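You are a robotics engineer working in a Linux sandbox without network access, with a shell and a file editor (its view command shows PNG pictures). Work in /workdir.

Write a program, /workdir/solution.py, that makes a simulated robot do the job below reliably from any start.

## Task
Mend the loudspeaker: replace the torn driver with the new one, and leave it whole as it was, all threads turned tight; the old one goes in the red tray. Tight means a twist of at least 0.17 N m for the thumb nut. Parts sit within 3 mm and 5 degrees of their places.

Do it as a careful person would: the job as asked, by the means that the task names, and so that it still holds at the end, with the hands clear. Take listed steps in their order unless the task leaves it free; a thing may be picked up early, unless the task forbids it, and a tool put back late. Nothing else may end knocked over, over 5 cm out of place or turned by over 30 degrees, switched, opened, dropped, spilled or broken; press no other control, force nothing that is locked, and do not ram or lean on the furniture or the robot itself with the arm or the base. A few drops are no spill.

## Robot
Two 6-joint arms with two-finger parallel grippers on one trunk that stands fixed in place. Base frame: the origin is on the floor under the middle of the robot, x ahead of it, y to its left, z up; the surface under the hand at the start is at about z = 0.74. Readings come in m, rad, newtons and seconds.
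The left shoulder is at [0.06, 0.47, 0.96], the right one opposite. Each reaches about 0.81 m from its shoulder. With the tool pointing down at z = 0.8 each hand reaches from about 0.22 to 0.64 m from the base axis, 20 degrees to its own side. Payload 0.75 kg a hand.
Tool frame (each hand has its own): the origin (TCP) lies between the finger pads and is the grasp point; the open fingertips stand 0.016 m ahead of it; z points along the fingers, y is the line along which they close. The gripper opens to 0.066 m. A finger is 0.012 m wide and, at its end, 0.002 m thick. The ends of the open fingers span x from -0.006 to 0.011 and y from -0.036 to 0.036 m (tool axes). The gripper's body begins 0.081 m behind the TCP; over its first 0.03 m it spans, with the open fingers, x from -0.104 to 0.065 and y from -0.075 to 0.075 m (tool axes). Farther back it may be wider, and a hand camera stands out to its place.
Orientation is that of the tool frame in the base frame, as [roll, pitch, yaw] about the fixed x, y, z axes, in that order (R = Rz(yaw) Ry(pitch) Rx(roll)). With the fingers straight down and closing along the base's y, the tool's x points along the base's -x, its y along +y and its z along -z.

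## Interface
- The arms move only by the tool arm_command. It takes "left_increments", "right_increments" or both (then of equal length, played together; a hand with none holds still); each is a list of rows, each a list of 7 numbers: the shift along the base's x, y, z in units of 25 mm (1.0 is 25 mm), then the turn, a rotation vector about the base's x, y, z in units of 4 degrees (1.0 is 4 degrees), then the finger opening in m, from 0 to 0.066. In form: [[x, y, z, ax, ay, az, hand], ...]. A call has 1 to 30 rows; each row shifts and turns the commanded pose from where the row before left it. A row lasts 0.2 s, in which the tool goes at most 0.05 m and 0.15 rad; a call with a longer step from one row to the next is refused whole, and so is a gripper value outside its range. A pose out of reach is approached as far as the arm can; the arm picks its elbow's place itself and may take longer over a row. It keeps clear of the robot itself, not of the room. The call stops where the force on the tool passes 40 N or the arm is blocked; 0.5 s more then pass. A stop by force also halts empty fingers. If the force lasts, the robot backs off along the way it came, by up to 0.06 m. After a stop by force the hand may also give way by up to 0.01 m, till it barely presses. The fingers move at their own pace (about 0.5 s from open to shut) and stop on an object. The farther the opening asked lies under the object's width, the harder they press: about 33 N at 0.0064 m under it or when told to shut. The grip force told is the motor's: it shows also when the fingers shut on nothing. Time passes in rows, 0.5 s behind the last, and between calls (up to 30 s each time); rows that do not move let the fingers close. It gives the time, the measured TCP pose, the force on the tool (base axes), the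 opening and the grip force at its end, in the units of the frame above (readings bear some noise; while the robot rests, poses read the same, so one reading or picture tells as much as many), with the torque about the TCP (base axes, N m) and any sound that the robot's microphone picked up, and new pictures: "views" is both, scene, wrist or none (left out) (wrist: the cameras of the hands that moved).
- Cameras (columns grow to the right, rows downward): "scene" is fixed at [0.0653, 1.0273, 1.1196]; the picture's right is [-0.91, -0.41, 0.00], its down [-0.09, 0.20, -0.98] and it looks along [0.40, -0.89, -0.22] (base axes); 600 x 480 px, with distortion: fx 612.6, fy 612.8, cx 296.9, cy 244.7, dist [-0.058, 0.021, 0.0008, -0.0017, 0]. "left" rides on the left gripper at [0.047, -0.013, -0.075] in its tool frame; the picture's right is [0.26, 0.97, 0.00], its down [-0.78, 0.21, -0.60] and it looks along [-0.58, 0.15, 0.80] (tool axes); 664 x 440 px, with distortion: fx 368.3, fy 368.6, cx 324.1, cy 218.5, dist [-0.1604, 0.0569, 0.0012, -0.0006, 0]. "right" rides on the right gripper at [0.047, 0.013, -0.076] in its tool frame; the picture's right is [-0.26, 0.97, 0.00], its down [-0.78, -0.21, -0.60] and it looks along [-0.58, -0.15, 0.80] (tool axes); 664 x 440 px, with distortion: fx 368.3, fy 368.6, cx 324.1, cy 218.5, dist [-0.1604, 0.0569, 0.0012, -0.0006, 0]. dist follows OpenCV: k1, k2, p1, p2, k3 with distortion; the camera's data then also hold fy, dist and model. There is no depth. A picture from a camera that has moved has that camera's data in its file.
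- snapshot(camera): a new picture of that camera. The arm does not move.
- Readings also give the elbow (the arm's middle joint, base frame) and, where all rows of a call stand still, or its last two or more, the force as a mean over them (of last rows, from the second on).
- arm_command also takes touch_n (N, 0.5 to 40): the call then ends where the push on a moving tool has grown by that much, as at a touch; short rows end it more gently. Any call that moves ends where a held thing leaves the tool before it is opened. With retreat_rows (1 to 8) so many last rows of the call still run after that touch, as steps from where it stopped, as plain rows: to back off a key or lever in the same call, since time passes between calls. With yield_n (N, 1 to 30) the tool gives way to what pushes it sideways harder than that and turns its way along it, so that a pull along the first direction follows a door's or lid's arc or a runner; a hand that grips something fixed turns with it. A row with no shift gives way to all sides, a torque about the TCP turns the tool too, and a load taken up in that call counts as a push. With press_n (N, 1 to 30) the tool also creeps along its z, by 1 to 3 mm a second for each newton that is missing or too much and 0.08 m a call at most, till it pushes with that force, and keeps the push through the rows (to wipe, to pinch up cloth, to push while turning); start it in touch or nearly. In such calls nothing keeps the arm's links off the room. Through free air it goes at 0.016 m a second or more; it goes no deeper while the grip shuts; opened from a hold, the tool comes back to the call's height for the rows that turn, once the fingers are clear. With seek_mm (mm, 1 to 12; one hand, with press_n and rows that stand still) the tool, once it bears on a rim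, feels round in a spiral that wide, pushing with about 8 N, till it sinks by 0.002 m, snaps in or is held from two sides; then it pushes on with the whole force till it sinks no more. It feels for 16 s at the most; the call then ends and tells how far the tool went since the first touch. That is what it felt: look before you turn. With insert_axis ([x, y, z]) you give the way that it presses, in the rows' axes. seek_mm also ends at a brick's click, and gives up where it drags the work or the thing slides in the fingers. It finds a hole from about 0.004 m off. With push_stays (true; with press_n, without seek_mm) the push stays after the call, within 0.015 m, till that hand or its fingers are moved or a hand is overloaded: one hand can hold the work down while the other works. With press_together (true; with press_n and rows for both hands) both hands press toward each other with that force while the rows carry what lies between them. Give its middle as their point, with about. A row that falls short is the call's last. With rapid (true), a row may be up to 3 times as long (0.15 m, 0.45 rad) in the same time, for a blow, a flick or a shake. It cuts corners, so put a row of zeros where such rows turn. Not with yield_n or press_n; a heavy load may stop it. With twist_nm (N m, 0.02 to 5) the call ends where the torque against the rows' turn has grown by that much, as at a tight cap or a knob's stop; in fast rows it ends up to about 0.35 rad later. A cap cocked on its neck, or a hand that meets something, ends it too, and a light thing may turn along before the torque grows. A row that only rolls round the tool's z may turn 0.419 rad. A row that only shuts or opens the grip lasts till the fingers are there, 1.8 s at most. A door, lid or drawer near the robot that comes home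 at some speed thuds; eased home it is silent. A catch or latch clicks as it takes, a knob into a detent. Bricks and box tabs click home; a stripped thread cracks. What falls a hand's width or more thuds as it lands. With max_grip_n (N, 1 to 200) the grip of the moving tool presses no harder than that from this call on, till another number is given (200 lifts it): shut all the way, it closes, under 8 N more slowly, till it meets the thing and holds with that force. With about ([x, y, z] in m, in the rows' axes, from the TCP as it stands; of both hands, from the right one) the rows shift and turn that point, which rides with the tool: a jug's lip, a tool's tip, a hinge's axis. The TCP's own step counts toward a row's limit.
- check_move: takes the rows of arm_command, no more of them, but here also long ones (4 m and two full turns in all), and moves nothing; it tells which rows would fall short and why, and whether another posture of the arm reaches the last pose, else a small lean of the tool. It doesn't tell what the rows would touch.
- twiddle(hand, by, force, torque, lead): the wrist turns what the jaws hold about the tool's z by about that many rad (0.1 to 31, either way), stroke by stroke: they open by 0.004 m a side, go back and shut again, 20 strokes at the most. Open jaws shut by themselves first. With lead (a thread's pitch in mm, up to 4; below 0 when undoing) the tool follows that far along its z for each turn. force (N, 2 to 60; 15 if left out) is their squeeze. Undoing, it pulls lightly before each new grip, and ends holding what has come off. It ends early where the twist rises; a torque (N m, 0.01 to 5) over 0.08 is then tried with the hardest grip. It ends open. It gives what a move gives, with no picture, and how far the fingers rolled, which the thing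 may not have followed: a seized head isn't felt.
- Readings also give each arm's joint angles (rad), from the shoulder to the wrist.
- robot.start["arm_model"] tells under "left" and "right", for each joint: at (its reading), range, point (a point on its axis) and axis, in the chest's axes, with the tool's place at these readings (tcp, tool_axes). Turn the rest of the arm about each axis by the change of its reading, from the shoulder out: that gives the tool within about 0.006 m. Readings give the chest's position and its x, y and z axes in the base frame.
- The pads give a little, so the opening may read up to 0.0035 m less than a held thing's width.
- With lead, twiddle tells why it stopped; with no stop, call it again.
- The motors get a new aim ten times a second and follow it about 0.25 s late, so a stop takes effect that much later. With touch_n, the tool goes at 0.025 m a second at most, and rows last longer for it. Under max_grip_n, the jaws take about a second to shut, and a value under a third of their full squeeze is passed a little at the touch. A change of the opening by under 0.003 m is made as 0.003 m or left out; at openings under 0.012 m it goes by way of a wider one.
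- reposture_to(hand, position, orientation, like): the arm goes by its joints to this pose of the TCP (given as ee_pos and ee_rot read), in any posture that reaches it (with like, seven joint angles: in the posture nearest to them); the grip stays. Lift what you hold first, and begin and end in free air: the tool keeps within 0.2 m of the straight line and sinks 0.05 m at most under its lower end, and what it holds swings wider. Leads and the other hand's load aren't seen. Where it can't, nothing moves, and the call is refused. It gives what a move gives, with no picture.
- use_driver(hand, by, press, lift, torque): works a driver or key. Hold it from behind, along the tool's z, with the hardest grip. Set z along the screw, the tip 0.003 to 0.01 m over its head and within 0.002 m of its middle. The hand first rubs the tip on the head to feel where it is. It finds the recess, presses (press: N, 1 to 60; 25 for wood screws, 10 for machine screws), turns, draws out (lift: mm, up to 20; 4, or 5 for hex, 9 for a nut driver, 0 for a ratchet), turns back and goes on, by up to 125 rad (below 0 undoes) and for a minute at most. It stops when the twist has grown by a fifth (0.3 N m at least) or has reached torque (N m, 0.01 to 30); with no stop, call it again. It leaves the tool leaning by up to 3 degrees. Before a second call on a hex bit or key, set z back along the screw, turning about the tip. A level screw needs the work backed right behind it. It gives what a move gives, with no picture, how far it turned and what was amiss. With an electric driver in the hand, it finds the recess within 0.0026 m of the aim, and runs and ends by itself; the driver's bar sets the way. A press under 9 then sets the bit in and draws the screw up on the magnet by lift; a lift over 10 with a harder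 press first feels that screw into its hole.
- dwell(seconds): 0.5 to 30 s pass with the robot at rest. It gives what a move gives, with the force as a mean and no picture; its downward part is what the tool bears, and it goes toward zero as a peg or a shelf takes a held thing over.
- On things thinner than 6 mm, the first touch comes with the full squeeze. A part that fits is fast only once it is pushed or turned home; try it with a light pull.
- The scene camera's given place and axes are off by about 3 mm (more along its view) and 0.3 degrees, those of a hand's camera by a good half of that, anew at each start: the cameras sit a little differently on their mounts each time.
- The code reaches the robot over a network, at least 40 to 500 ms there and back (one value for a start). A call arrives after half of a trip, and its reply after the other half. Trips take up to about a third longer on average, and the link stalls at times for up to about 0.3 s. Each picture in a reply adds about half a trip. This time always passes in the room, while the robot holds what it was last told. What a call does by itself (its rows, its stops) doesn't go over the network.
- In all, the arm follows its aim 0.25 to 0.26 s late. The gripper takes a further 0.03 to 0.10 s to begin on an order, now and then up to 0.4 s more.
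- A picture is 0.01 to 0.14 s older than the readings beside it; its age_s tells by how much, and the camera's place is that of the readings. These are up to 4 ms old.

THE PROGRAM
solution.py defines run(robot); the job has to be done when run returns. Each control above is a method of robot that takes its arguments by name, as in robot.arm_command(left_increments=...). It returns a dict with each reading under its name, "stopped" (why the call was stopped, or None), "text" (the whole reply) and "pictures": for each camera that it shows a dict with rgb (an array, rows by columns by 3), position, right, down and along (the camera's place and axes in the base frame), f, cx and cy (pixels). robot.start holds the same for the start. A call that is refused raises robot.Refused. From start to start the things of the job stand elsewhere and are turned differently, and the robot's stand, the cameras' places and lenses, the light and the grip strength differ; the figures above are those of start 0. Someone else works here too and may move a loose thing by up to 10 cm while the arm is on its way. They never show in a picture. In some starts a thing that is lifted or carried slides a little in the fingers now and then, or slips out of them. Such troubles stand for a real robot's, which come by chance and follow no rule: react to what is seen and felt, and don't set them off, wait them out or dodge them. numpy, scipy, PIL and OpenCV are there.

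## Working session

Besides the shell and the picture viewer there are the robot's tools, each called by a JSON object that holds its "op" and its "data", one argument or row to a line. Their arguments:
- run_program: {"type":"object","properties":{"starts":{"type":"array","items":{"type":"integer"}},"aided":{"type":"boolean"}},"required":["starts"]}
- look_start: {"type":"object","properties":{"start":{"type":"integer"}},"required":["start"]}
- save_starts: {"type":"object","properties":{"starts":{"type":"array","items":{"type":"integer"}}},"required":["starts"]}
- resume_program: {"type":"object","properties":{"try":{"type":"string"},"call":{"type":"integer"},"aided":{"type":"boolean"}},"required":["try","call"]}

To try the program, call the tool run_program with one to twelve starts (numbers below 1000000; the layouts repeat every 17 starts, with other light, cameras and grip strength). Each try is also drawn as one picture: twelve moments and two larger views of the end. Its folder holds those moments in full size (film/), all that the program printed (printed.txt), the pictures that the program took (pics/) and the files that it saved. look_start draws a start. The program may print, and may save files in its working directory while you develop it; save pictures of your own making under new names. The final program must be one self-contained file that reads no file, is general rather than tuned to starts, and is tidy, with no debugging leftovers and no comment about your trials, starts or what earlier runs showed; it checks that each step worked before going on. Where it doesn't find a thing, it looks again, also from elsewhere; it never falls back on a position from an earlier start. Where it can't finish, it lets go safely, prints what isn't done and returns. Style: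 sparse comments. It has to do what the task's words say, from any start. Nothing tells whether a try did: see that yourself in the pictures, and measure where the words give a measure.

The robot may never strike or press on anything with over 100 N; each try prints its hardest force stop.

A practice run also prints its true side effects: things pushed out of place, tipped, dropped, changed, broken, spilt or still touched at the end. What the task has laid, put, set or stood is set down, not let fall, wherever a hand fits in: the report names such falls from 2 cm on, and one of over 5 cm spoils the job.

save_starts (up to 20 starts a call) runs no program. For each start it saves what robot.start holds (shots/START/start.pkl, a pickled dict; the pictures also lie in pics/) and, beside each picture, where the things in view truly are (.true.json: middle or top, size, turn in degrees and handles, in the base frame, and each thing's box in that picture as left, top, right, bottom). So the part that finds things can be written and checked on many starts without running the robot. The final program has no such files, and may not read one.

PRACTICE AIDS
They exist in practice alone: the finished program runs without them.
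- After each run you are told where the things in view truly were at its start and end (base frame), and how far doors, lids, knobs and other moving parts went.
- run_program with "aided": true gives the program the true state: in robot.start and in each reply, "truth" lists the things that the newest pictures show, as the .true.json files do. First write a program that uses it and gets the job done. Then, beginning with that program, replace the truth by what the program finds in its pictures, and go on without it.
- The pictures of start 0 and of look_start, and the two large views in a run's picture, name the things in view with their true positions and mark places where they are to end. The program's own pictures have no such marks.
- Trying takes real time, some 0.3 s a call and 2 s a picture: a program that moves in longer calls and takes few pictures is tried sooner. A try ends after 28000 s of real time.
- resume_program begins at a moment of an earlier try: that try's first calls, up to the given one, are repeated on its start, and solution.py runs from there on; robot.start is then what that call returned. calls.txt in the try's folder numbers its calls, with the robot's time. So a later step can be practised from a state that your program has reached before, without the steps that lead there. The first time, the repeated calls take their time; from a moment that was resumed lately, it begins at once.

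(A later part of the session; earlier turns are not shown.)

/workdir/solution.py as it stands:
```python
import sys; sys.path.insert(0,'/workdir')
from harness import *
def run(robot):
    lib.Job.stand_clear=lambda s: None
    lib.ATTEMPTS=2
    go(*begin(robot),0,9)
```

```bash
cd /workdir && cp v/final_056.py solution.py && ls && wc -l src/*.py && cat runs/057_start101/log.txt | cut -c1-220 | head -150
```

```text
__pycache__
build.py
ctx.sh
dev.py
e1.py
e2.py
ed.py
geo0.py
harness.py
kin0.py
lags.sh
last.sh
lg.sh
lib.py
mont.py
pics
rep.py
replay.py
rr.py
runs
sb.sh
seq.py
shots
sm.sh
solution.py
sp.sh
src
src_034
src_038
src_040
src_041
src_043
src_044
src_048
src_052
src_054
src_056
start0
stops.sh
t1.py
t10.py
t11.py
t12.py
t13.py
t14.py
t15.py
t16.py
t17.py
t18.py
t19.py
t2.py
t20.py
t21.py
t22.py
t3.py
t30.py
t31.py
t32.py
t33.py
t34.py
t35.py
t36.py
t37.py
t38.py
t4.py
t40.py
t41.py
t42.py
t43.py
t44.py
t45.py
t46.py
t47.py
t48.py
t5.py
t50.py
t51.py
t52.py
t53.py
t54.py
t55.py
t56.py
t57.py
t6.py
t60.py
t61.py
t62.py
t63.py
t7.py
t8.py
t9.py
tab.py
v
viz.py
   87 src/a_geom.py
  245 src/b_shapes.py
  403 src/c_vision.py
  424 src/d_arm.py
  229 src/e_bench.py
  645 src/f_job.py
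 2033 total
  look #0 l 1.2s cab 0.74/333 jump [ 0.75  1.20  3.95 |   4.41   9.39  -6.46] ln:0.75/54 ls:0.62/8 gg:0.71/251 td:0.75/178
  look #0 r 0.3s cab 0.00/0 jump [-0.00 -0.00  0.00 |  -0.00  -0.00   0.00] 
    seek #0 red tray 0.60 62 [ 0.03 -0.11 107.90 | 423.01 392.51 738.28] tilt 0 moved [-0.06 -0.08 -0.10 |  -3.30  -2.09  -2.11]
    seek #0 red tray 0.54 79 [-0.28 -0.26 109.13 | 420.66 391.61 740.17] tilt 0 moved [-0.32  0.06  1.13 |  -3.43   0.42  -0.23]
    seek #0 red tray 0.55 82 [-0.63 -0.82 109.07 | 420.98 391.78 739.92] tilt 1 moved [-0.82  0.10  1.18 |  -0.06   2.15   1.64]
    seek #0 new driver 0.67 45 [ 0.23  0.21  0.96 | 462.24 101.18 851.40] tilt 0 moved [ 0.23  0.21  0.22 |   0.23   0.15   1.01]
    seek #0 new driver 0.41 5 [-0.00 -0.00 -67.18 | 303.71  -5.53 788.41] tilt 0 moved [ 0.00 -0.00 -2.18 |   0.10  -0.13   0.01]
    seek #0 new driver 0.58 39 [ 0.09  0.02 52.85 | 441.33 -112.78 787.32] tilt 0 moved [ 0.09 -0.02 -2.15 |  -0.23   2.60  -1.07]
    seek #0 new driver 0.70 66 [ 0.86  0.93  0.76 | 461.51 101.66 851.77] tilt 1 moved [ 0.86  0.93  0.76 |   2.82  -1.17  -4.62]
  #1 t20 repo r n1 d[0 0 0] r0  -> [ 269.9 -399.7 1021.1] F[2.7 0.6 1. ] T[-0.04, 0.1, 0.04] w66.0 g0
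  #2 t21 repo l n1 d[0 0 0] r0  -> [ 350.1  227.7 1082. ] F[-0.6  0.9 -0.9] T[-0.05, -0.07, 0.03] w66.0 g0
  #3 t24 arm_ l n8 d[  81.3 -111.1 -104.6] r40  -> [429.3 119.6 972.9] F[-3.5  2.7 -1.8] T[-0.04, -0.07, 0.0] w66.0 g0
      miss [-0.2  1.3  0.7] [0.1 0.  0.2] dq [ -61.  501. -392.    6. -103.  632.] lag [ -0.  -5. -18.   1.   1.   1.] slack 49 load 0.80
  look #4 l 4.3s cab 0.80/267 jump [-0.17 -0.05  0.06 |  -0.21  -0.89   4.56] ln:0.70/105 rn:0.73/84 ls:0.55/11 rs:0.12/8 gg:0.70/1133 td:0.70/580 turns 0.00
  look #5 l 8.4s cab 0.80/264 jump [ 0.01  0.02  0.02 |  -0.22   0.39  -0.20] ln:0.70/105 rn:0.74/84 ls:0.64/11 rs:0.15/8 gg:0.71/1133 td:0.70/581 turns 0.04
     TRUTH new driver [0.436, -0.113, 0.774] -38.0 0
     TRUTH loudspeaker cabinet [0.46, 0.1, 0.816] -90.0 0
     TRUTH red tray [0.422, 0.39, 0.754] -72.0 0
     TRUTH fittings tray [0.425, 0.0, 0.578] -90.0 0
     TRUTH valve tray [0.425, 0.295, 0.579] -90.0 0
  found new driver table [ 0.09  0.02 52.85 | 441.33 -112.78 787.32]
  found red tray table [-0.63 -0.82 109.07 | 420.98 391.78 739.92]
===== 0 take_off_nut left nut
  #6 t30 arm_ l n4 d[ 14.   65.4 -13.4] r6  -> [445.6 186.2 952. ] F[ 5.2 -3.8 -0.2] T[0.09, 0.04, -0.01] w40.0 g0
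      miss [ 1.2 -3.9 -1.1] [ 0.1 -0.  -0.1] dq [ 125. -116.  264.    2. -150.   17.] lag [ -7. -28.  -7.  -1.  -3.  -5.] slack 85 load 0.74
  look #7 l 2.5s cab 0.74/352 jump [-0.17  0.13  0.16 |   1.28  -1.28   0.89] ln:0.72/112 ls:0.50/16 gg:0.70/502 td:0.72/310 turns 0.08
  #8 t32 arm_ l n4 d[ 11.7 -14.4 -40.9] r1  -> [453.6 172.8 920.2] F[-3.6  2.  -0.1] T[0.05, 0.12, -0.01] w40.0 g0
      miss [ 0.7  1.9 -0.7] [-0.1  0.1  0.4] dq [-13.  74. -15.  -2. -62. -12.] lag [ -2.   1. -23.   4.   2.  -7.] slack 83 load 0.78
  look #9 l 3.3s cab 0.75/247 jump [ 0.09  0.03  0.08 |   0.36   0.65  -0.05] ln:0.69/142 ls:0.45/13 gg:0.70/682 td:0.70/397 rt:0.52/113 turns 0.04
  #10 t35 arm_ l n5 d[ 10.   -1.9 -17.2] r1  -> [462.  168.8 902.8] F[-2.6  2.4  0.7] T[0.01, 0.11, -0.03] w40.0 g0
      miss [-1.5  0.6 -1.3] [ 0.2  0.5 -0.3] dq [  6.  45. -18.   5. -33.  -4.] lag [  2.   1. -24.   1.   4.  -4.] slack 80 load 0.79
  look #11 l 4.7s cab 0.84/140 jump [ 0.02 -0.01 -0.02 |  -0.09   0.02   0.25] ln:0.66/169 ls:0.44/15 gg:0.67/758 td:0.69/452 rt:0.49/95 turns -0.06
  #12 t38 arm_ l n5 d[-2.7  0.8  4.6] r63  -> [462.8 168.7 902.3] F[-0.4  0.3 -0.5] T[-0.02, -0.12, -0.04] w40.0 g0
  #13 t39 arm_ l n1 d[-2.   1.5 -0. ] r1  -> [461.6 170.3 901. ] F[ 1.7 -1.6  0.2] T[-0.05, -0.1, 0.02] w40.0 g0
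      corr [ 0.3  0.5 -0.  -2.3 -0.1 -0.9] > [ 0.2  0.   0.3 -0.3 -0.7  0.5] cmd [ 0. -0.  0.  0. 13.  0.] got [ 0.  1.  3. -2.  5.  5.] lag [ -2. -21.  -9.   0.   9.  -4.]
  #14 t46 arm_ l n26 d[ 1.7 -0.  -1.4] r0  -> [461.8 170.9 901.6] F[0.2 0.5 0.7] T[-0.02, 0.04, 0.0] w35.7 g0
  look #15 l 5.7s cab 0.63/415 jump [-0.13 -0.04  0.26 |   0.77   0.14   0.40] ln:0.71/168 rn:0.65/87 rs:0.50/8 gg:0.72/660 td:0.61/324 turns 0.56
    spin -0.06 -> 0.56 miss [ 0.1 -0.8  0.3] lean 0.1 slack 81 swing 1.04 cab [0.7 0.2 0.2]
  #16 t54 arm_ l n26 d[0.2 0.6 0.4] r0  -> [462.1 170.5 901.8] F[ 1.5 -0.5  0.7] T[-0.01, 0.07, 0.05] w36.0 g0
  look #17 l 4.3s cab 0.63/415 jump [-0.02 -0.01 -0.09 |   0.16   0.10   0.06] ln:0.71/168 rn:0.66/87 rs:0.51/9 gg:0.72/659 td:0.62/321 turns 1.08
    spin 0.56 -> 1.08 miss [-0.3 -0.4  0.2] lean 0.2 slack 81 swing 1.04 cab [ 0.2  0.1 -0.1]
  #18 t62 arm_ l n26 d[ 0.3 -0.4  0.2] r0  -> [462.8 170.4 902.2] F[ 0.9 -0.6 -0.6] T[-0.02, -0.05, 0.0] w35.6 g0
  look #19 l 3.8s cab 0.63/413 jump [ 0.02  0.01 -0.49 |   0.39   0.25  -0.06] ln:0.71/169 rn:0.65/87 rs:0.63/9 gg:0.72/654 td:0.62/311 turns 1.63
    spin 1.08 -> 1.63 miss [-0.3  0.  -0.1] lean 0.4 slack 81 swing 1.04 cab [ 0.4  0.2 -0.5]
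  #20 t69 arm_ l n26 d[ 0.7 -0.1  0.1] r0  -> [463.8 169.9 902.8] F[ 2.3 -1.5  1. ] T[0.01, 0.06, 0.0] w36.0 g0
  look #21 l 3.9s cab 0.63/414 jump [ 0.03  0.01 -0.39 |   0.22   0.35   0.10] ln:0.70/172 rn:0.64/86 ls:0.57/19 rs:0.47/10 gg:0.71/656 td:0.63/316 turns 2.26
    spin 1.63 -> 2.26 miss [-1.1  0.5 -0.5] lean 0.7 slack 80 swing 1.04 cab [ 0.2  0.3 -0.4]
  #22 t77 arm_ l n26 d[ 1.  -0.5  0.3] r0  -> [464.2 170.2 903.2] F[ 1.8 -0.1  0.7] T[0.01, 0.05, 0.0] w36.0 g0
  look #23 l 4.6s cab 0.64/410 jump [-0.02  0.01 -0.28 |   0.86   0.92  -0.05] ln:0.72/172 rn:0.64/86 ls:0.53/19 rs:0.66/10 gg:0.71/654 td:0.64/315 turns 2.68
    spin 2.26 -> 2.68 miss [-0.9  1.5 -0.9] lean 0.7 slack 81 swing 1.04 cab [ 0.9  0.9 -0.3]
  #24 t79 arm_ l n1 d[ 0.7  2.9 -0. ] r0  -> [464.7 172.5 903.2] F[-0.5  0.9 -0.4] T[0.0, -0.12, 0.01] w36.0 g0
      corr [-0.   0.7 -0.  -0.9  1.5 -0.9] > [ 0.1  0.5  0.1  0.1 -0.7 -0.9] cmd [ 5. -0.  0.  0.  6.  0.] got [5. 0. 0. 2. 5. 7.] lag [ -0. -16.  -9.  -1.   2.   1.]
  #25 t86 arm_ l n26 d[ 0.2 -0.3  0. ] r0  -> [464.6 173.3 903.8] F[0.  0.5 0. ] T[0.05, 0.03, 0.02] w35.9 g0
  look #26 l 3.3s cab 0.63/398 jump [ 0.00  0.04 -0.11 |   0.17   0.03   0.11] ln:0.70/168 rn:0.65/86 ls:0.51/20 rs:0.64/10 gg:0.71/662 td:0.65/323 turns 3.40
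    spin 2.68 -> 3.40 miss [ 1.  -1.1 -1.2] lean 0.3 slack 80 swing 1.04 cab [ 0.2 -0.  -0.1]
  #27 t88 arm_ l n1 d[-0.4 -2.1  0. ] r0  -> [465.5 171.5 903.6] F[ 1.3 -1.   0.8] T[0.05, 0.07, 0.0] w35.9 g0
      corr [-0.   0.3  0.   1.  -1.1 -1.2] > [-0.1  0.8  0.4 -0.9 -0.2 -1. ] cmd [-4. -0.  0.  0. -5.  0.] got [ -2.  -1.   2.  -1. -11.   5.] lag [ -2. -16.  -7.   2.  -0.   2.]
  #28 t95 arm_ l n26 d[1.2 1.1 0.3] r0  -> [465.5 171.8 903.7] F[1.6 0.  0.3] T[0.04, 0.04, 0.0] w36.0 g0
  look #29 l 4.2s cab 0.63/406 jump [-0.01 -0.03 -0.62 |   0.59   0.86  -0.04] ln:0.70/173 rn:0.66/86 ls:0.51/18 rs:0.68/11 gg:0.71/652 td:0.64/322 turns 3.87
    spin 3.40 -> 3.87 miss [-0.2  1.  -1.1] lean 0.8 slack 80 swing 1.04 cab [ 0.5  0.9 -0.6]
  #30 t103 arm_ l n26 d[-0.   0.3  0. ] r0  -> [465.9 172.8 903.8] F[-0.3 -0.3 -0.8] T[0.02, 0.07, 0.0] w35.7 g0
  look #31 l 2.7s cab 0.63/399 jump [-0.04 -0.03 -0.08 |   0.21  -0.06   0.17] ln:0.70/174 rn:0.66/86 ls:0.58/18 rs:0.69/11 gg:0.71/649 td:0.63/318 turns 4.50
    spin 3.87 -> 4.50 miss [ 0.3  0.1 -0.9] lean 0.8 slack 81 swing 1.04 cab [ 0.2 -0.  -0.1]
  #32 t111 arm_ l n26 d[0.4 1.  0.2] r1  -> [466.2 172.6 903.7] F[-0.2 -0.7 -0.3] T[0.0, -0.03, 0.04] w35.6 g0
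  look #33 l 3.5s cab 0.64/398 jump [-0.01 -0.01 -0.09 |   0.14   0.16   0.03] ln:0.69/175 rn:0.65/86 ls:0.51/18 rs:0.69/11 gg:0.71/640 td:0.63/317 turns 5.05
    spin 4.50 -> 5.05 miss [ 0.   0.4 -0.7] lean 0.9 slack 81 swing 1.04 cab [ 0.1  0.2 -0.1]
  #34 t118 arm_ l n26 d[ 0.3 -0.2  0.1] r0  -> [466.7 172.9 903.8] F[ 1.   0.1 -0.5] T[0.02, 0.0, -0.02] w35.7 g0
  look #35 l 4.0s cab 0.63/397 jump [ 0.04  0.02 -0.05 |   0.20   0.14  -0.15] ln:0.70/175 rn:0.66/86 ls:0.51/19 rs:0.70/11 gg:0.71/637 td:0.64/320 turns 5.68
    spin 5.05 -> 5.68 miss [-0.1  0.1 -0.8] lean 1.0 slack 81 swing 1.04 cab [ 0.2  0.1 -0. ]
  #36 t127 arm_ l n26 d[0.5 0.3 0.1] r0  -> [466.7 174.  904.7] F[-1.1  1.1  0. ] T[-0.01, -0.03, 0.02] w35.7 g0
  look #37 l 3.9s cab 0.64/394 jump [-0.04  0.03 -0.07 |  -0.01   0.23   0.10] ln:0.70/174 rn:0.66/86 ls:0.55/19 rs:0.68/11 gg:0.71/642 td:0.64/318 turns 5.85
    spin 5.68 -> 5.85 miss [ 0.5 -0.5 -1.6] lean 0.9 slack 81 swing 1.04 cab [ 0.   0.3 -0.1]
  #38 t135 arm_ l n26 d[-0.1  1.2  0.2] r0  -> [466.7 173.9 904.5] F[ 2.4 -2.7  0. ] T[0.05, 0.07, -0.02] w35.6 g0
  look #39 l 4.1s cab 0.63/392 jump [ 0.01  0.01 -0.12 |   0.05  -0.02   0.23] ln:0.67/179 rn:0.65/87 ls:0.50/20 rs:0.68/11 gg:0.69/634 td:0.62/318 turns 6.07
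    spin 5.85 -> 6.07 miss [ 0.7 -0.4 -1.1] lean 1.0 slack 81 swing 1.04 cab [ 0.1 -0.1 -0.1]
  #40 t142 arm_ l n26 d[ 0.  -0.1  0.2] r0  -> [466.6 173.8 904.5] F[ 0.  -0.2  0. ] T[-0.02, 0.01, 0.04] w36.0 g0
  look #41 l 3.8s cab 0.63/391 jump [ 0.01  0.03 -0.02 |  -0.12   0.02  -0.12] ln:0.70/175 rn:0.67/87 ls:0.53/20 rs:0.70/11 gg:0.70/643 td:0.63/319 turns 5.92
    spin 6.07 -> 5.92 miss [ 0.6 -0.3 -1.2] lean 1.0 slack 81 swing 1.04 cab [-0.1  0.  -0. ]
  #42 t145 arm_ l n5 d[-0.  -0.2  1. ] r57  -> [466.9 173.9 904.6] F[ 0.4 -0.2  0. ] T[-0.04, -0.03, -0.02] w36.0 g0
  #43 t147 arm_ l n4 d[ 0.7 -0.5 34.8] r1  -> [466.5 173.4 927.9] F[ 1.4 -1.1 -2. ] T[-0.04, -0.07, 0.05] w36.0 g0
      miss [0.1 0.6 0.5] [ 0.2  0.2 -0. ] dq [ -0. -22. -41.   3.  59.  -0.] lag [ -0. -32. -22.  -2.  11.  -3.] slack 75 load 0.79
--- grasp left nut left cost 24 lean 0 rel -0 heading -32 gap 8.9 slack 74 load 0.80 1.9s
  #44 t150 arm_ l n4 d[  1.6  -1.1 -15.9] r8  -> [468.6 173.8 927.3] F[-3.8  1.5 -0.1] T[-0.06, -0.03, -0.01] w41.0 g0
      miss [ 1.4 -1.3 -1.3] [-0.2 -0.2  0.1] dq [  -1.   27.  -44.   -9.   44. -129.] lag [ -2.  -3. -20.   0.   3.  -5.] slack 69 load 0.80
  look #45 l 3.0s cab 0.81/157 jump [-0.16  0.15 -0.23 |  -0.25  -0.20   0.41] ln:0.67/154 ls:0.26/10 gg:0.66/824 td:0.69/420 turns 6.16
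  #46 t152 arm_ l n1 d[ 1. -3.  0.] r1  -> [469.6 171.3 927.3] F[-2.   0.4  0.4] T[0.1, 0.02, -0.04] w41.0 g0
      corr [-0.4 -0.2 -0.   1.6 -1.3 -0. ] > [ 0.   0.3 -0.2 -0.8  0.2 -0. ] cmd [  0.  -0.   0.   9. -13.   0.] got [-0.  2. -3.  7. -8. -3.] lag [ -2.  -5. -17.   2.  -3.  -2.]
    sink from [ -0.5   0.7 -22.4]
  #47 t153 arm_ l n4 d[ -2.7   2.5 -18.2] r1  -> [469.2 171.3 914.3] F[ 0.7 -0.7  1.8] T[0.07, 0.06, 0.02] w37.1 g0
      miss [ 0.   0.5 -0.9] [0.1 0.1 0.1] dq [ -0.  11.  26.   0. -33.   5.] lag [-2. -2. -3.  0. -2.  2.] slack 72 load 0.80
  #48 t154 arm_ l n1 d[-0.3  0.2 -4. ] r0  -> [468.9 171.7 908.6] F[-1.2  0.1  0.7] T[0.0, 0.02, 0.0] w37.1 g0
  #49 t155 arm_ l n1 d[-0.2  0.1 -2.2] r0  -> [468.2 172.1 906.4] F[1.3 0.  1. ] T[0.03, 0.09, 0.0] w37.1 g0
    sink True [ 0.9 -0.2 -1.5]
  #50 t156 arm_ l n3 d[1.3 0.1 7.5] r1  -> [468.8 172.5 906.2] F[ 1.1 -1.  -0.2] T[-0.01, 0.02, 0.0] w23.3 g33
  #51 t158 arm_ l n5 d[ 1.  -1.2 32.1] r1  -> [468.4 171.8 927.1] F[ 0.8 -0.8 -2.5] T[-0.07, -0.03, -0.02] w23.3 g33
      miss [0.5 0.4 0.4] [-0.2 -0.2  0.1] dq [ -3. -13. -48.  -4.  65.  -5.] lag [  1. -36. -15.   3.   0.  -2.] slack 67 load 0.80
  look #52 l 3.4s cab 0.83/93 jump [-0.08 -0.02  0.11 |  -0.18   0.23  -0.22] ln:0.67/163 ls:0.34/15 rs:0.69/8 gg:0.67/701 td:0.70/406 
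      held left nut [-0.31  0.80 -0.18 |   2.02   0.17  20.76] in cab [ 0.82  1.25 -29.89 |   0.15  66.52  57.99]
  #53 t161 arm_ l n5 d[-55.5   2.8  -7. ] r15  -> [414.1 174.4 926.1] F[ 3.4 -3.5  0. ] T[0.09, 0.04, 0.02] w23.3 g33
      miss [1.2 0.9 1.5] [-0.   0.2  0.3] dq [ -62. -177.  299.    7. -148.  205.] lag [  1. -27. -14.   5.   7.   2.] slack 114 load 0.71
  look #54 l 2.8s cab 0.68/354 jump [-0.01 -0.02 -0.05 |   0.22   0.70   0.37] ln:0.68/167 gg:0.80/398 td:0.75/110 rt:0.54/112 
      held left nut [-0.11  0.30 -0.20 |   1.87   0.25  20.86] in cab [-0.43 -0.56 -45.05 | -53.61  66.21  56.56]
    sink from [  1.6   0.7 -56.6]
  #55 t164 arm_ l n7 d[  2.    2.6 -62.8] r2  -> [416.9 174.1 878.3] F[ 0.6 -0.6  0.5] T[0.07, 0.07, 0.01] w23.3 g33
      miss [-0.8 -0.2 -1. ] [-0.1 -0.1  0.2] dq [   1.   71.   52.   -6. -110.   -5.] lag [  2.  -7.   6.  -2. -10.  -5.] slack 123 load 0.73
  #56 t165 arm_ l n1 d[-0.7  0.6 -5.2] r1  -> [416.1 175.  871.2] F[-1.9  1.1  0.3] T[-0.08, -0.07, 0.01] w23.3 g33
  #57 t166 arm_ l n1 d[-0.5  0.4 -3.7] r0  -> [416.1 175.  869.4] F[-1.1  0.8  5.4] T[0.08, 0.08, 0.01] w23.3 g33
    sink True [-0.1 -0.3  0.3]
  #58 t167 arm_ l n3 d[ 2.3 -3.2  8. ] r1  -> [416.3 175.  869.3] F[-0.6  0.3 -0.2] T[0.08, 0.11, 0.05] w37.3 g0
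  #59 t169 arm_ l n7 d[ 0.2 -0.3 68.1] r1  -> [416.  174.5 927.9] F[-0.1 -1.  -1.1] T[-0.02, -0.06, 0.03] w37.3 g0
      miss [ 0.   0.4 -0.1] [-0.1  0.1  0. ] dq [ -2. -70. -92.  -1. 161.  -1.] lag [  2. -31. -17.   3.   5.   2.] slack 108 load 0.72
  look #60 l 3.1s cab 0.62/332 jump [ 0.10 -0.03  0.38 |  -0.20   0.33   0.63] ln:0.60/132 ls:0.32/13 gg:0.76/723 td:0.72/281
     TRUTH thumb nut [0.413, 0.172, 0.857] 89.0 0
     TRUTH thumb nut [0.46, 0.036, 0.888] -92.0 0
     TRUTH loudspeaker cabinet [0.463, 0.103, 0.816] -92.0 0
=== CHECKPOINT 0 at call 60, wall 483 {'reposture_to': 25, 'arm_command': 325, 'snapshot': 69}
===== 1 take_off_nut right nut
  #61 t172 arm_ l n6 d[  30.1 -119.1   13. ] r6  -> [448.   53.1 951. ] F[-4.7  5.2 -1.2] T[-0.06, -0.06, 0.0] w40.3 g0
      miss [-0.8  2.6  0. ] [-0.1  0.1 -0. ] dq [-130.  330. -646.   -1.  187. -131.] lag [  3.  -9. -13.   2.   6.   2.] slack 24 load 0.88
  look #62 l 3.2s cab 0.81/169 jump [ 0.07 -0.06 -0.34 |  -0.65  -0.32  -0.45] rn:0.71/114 rs:0.41/13 gg:0.72/935 td:0.72/409 nd:0.73/328 turns 0.10
  #63 t174 arm_ l n3 d[ 10.7  -9.1 -32.6] r0  -> [456.8  45.9 919.5] F[-2.3  2.1 -0.4] T[0.07, 0.05, 0.0] w40.3 g0
      miss [ 0.1  0.1 -0.9] [ 0.   0.3 -0.1] dq [  3.  62.  -9.   1. -56.   3.] lag [  3.  -0. -25.   2.   5.   5.] slack 23 load 0.91
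  look #64 l 2.7s cab 0.82/122 jump [ 0.13  0.10 -0.07 |  -0.03   0.17   0.19] rn:0.64/143 rs:0.28/14 gg:0.67/939 td:0.70/423 nd:0.74/355 turns -0.04
  #65 t177 arm_ l n5 d[  5.6  -5.6 -17.2] r0  -> [463.6  40.  902.1] F[-1.9  2.3  0. ] T[0.06, -0.01, 0.0] w40.3 g0
      miss [-1.7 -0.7 -1.4] [-0.2  0.3  0.2] dq [  1.  60. -56.  -2.  -3.   5.] lag [  2.  -7. -12.   3.  -0.   2.] slack 19 load 0.92
  look #66 l 4.3s cab 0.84/97 jump [ 0.21 -0.04  0.01 |  -0.11   0.81   0.03] rn:0.66/172 rs:0.25/19 gg:0.63/878 td:0.68/394 nd:0.73/392 turns -0.08
  #67 t180 arm_ l n4 d[-0.5 -0.2  6.9] r49  -> [463.9  39.6 902.6] F[-3.   2.1 -0.6] T[-0.04, -0.09, 0.0] w40.3 g0
  #68 t181 arm_ l n1 d[-2.2  2.4 -9.9] r2  -> [461.9  41.7 900. ] F[-3.   3.9 -0.4] T[-0.09, -0.08, 0.0] w40.3 g0
      corr [-0.   0.4 -0.  -2.4 -0.3 -2. ] > [-0.1 -0.7  0.4  0.7 -0.3  0.7] cmd [-0. 16.  0.  0. 12.  0.] got [-0.  6. -5. -0. 17.  7.] lag [ -0. -11.  -2.  -1.  -4.  -1.]
  #69 t187 arm_ l n22 d[ 0.6 -0.8  8.6] r1  -> [462.8  40.7 904.2] F[ 1.1 -1.3  0.2] T[0.07, 0.07, -0.03] w36.3 g0
  look #70 l 4.2s cab 0.82/212 jump [ 0.19 -0.00  0.12 |  -0.00  -0.50  -0.09] rn:0.68/165 gg:0.68/613 td:0.66/256 nd:0.76/351 turns 0.46
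    spin -0.08 -> 0.46 miss [-0.1 -0.7 -3.7] lean 6.9 slack 18 swing 0.80 cab [-0.  -0.7  0.1]
  #71 t189 arm_ l n1 d[ -1.6  -0.1 -11.8] r1  -> [461.2  40.3 899.7] F[-0.8  1.2  1.7] T[0.04, 0.02, 0.01] w36.3 g0
      corr [ 0.1 -0.1  0.  -0.1 -0.7 -3.7] > [ 0.4 -0.4  0.3  0.7  0.8  0.9] cmd [-0. 20. -0.  6.  0. -0.] got [-0.  2. 12.  7. -8.  4.] lag [ 0. -3. -8. -0.  2. -4.]
  #72 t195 arm_ l n22 d[ 0.9 -1.3 11.7] r1  -> [461.3  40.  897.6] F[ 4.  -3.2  0.2] T[0.05, 0.05, 0.03] w35.9 g0
  look #73 l 3.2s cab 0.82/203 jump [ 0.07  0.01 -0.14 |   0.09  -0.02  -0.25] rn:0.69/174 gg:0.68/672 td:0.68/276 nd:0.76/339 turns 0.79
    spin 0.46 -> 0.79 miss [0.4 0.9 2.7] lean 6.6 slack 19 swing 0.80 cab [ 0.1 -0.1 -0.1]
  #74 t203 arm_ l n22 d[ 0.2 -0.5 -0.1] r0  -> [461.8  39.5 898.2] F[ 3.5 -3.8  0.6] T[0.09, 0.06, 0.01] w36.1 g0
  look #75 l 4.5s cab 0.81/204 jump [ 0.03 -0.04  0.01 |   0.03  -0.43   0.20] rn:0.70/174 gg:0.68/666 td:0.69/272 nd:0.76/330 turns 1.23
    spin 0.79 -> 1.23 miss [0.1 0.5 2.4] lean 6.9 slack 19 swing 0.68 cab [-0.  -0.4  0. ]
  #76 t205 arm_ l n1 d[ 0.3 -0.3 -2.4] r7  -> [462.1  39.2 898.3] F[ 1.6 -2.7  0. ] T[0.09, 0.06, -0.03] w36.1 g0
  #77 t211 arm_ l n22 d[ 0.4 -0.5  2.9] r1  -> [462.3  39.1 897.5] F[-0.6  1.4 -1.6] T[-0.06, -0.07, 0.02] w35.9 g0
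  look #78 l 2.9s cab 0.81/206 jump [ 0.03 -0.04  0.04 |   0.30  -0.37  -0.01] rn:0.71/175 gg:0.67/700 td:0.69/289 nd:0.76/261 turns 1.61
    spin 1.23 -> 1.61 miss [-0.1  0.4  3.2] lean 7.1 slack 19 swing 0.68 cab [ 0.2 -0.4  0. ]
  #79 t213 arm_ l n1 d[ 0.6 -0.6 13.3] r1  -> [462.9  38.3 901.9] F[-0.4  0.1 -0.8] T[-0.07, -0.07, 0.01] w35.9 g0
      corr [ 0.6 -0.9  0.1 -0.1  0.4  3.2] > [ 0.6 -0.7  0.3 -1.2  0.5 -1.2] cmd [  0. -22.   0.   0.  -0.   0.] got [ -0.   1. -16.  -0.  11.   3.] lag [  0. -47.   0.   1.  -3.  -0.]
  #80 t219 arm_ l n22 d[ -0.1   0.  -13.9] r1  -> [462.   39.1 898. ] F[ 0.1  0.4 -0.8] T[-0.01, 0.02, 0.02] w36.1 g0
  look #81 l 3.3s cab 0.81/207 jump [ 0.05  0.03  0.44 |  -0.51  -0.56  -0.18] rn:0.72/174 gg:0.66/707 td:0.69/298 nd:0.76/260 turns 1.99
    spin 1.61 -> 1.99 miss [0.5 0.2 2.6] lean 7.1 slack 19 swing 0.68 cab [-0.4 -0.6  0.4]
  #82 t226 arm_ l n22 d[-0.6  0.5  0.5] r0  -> [461.7  39.3 897.6] F[-1.   0.6 -0.6] T[-0.08, -0.13, 0.0] w35.7 g0
```

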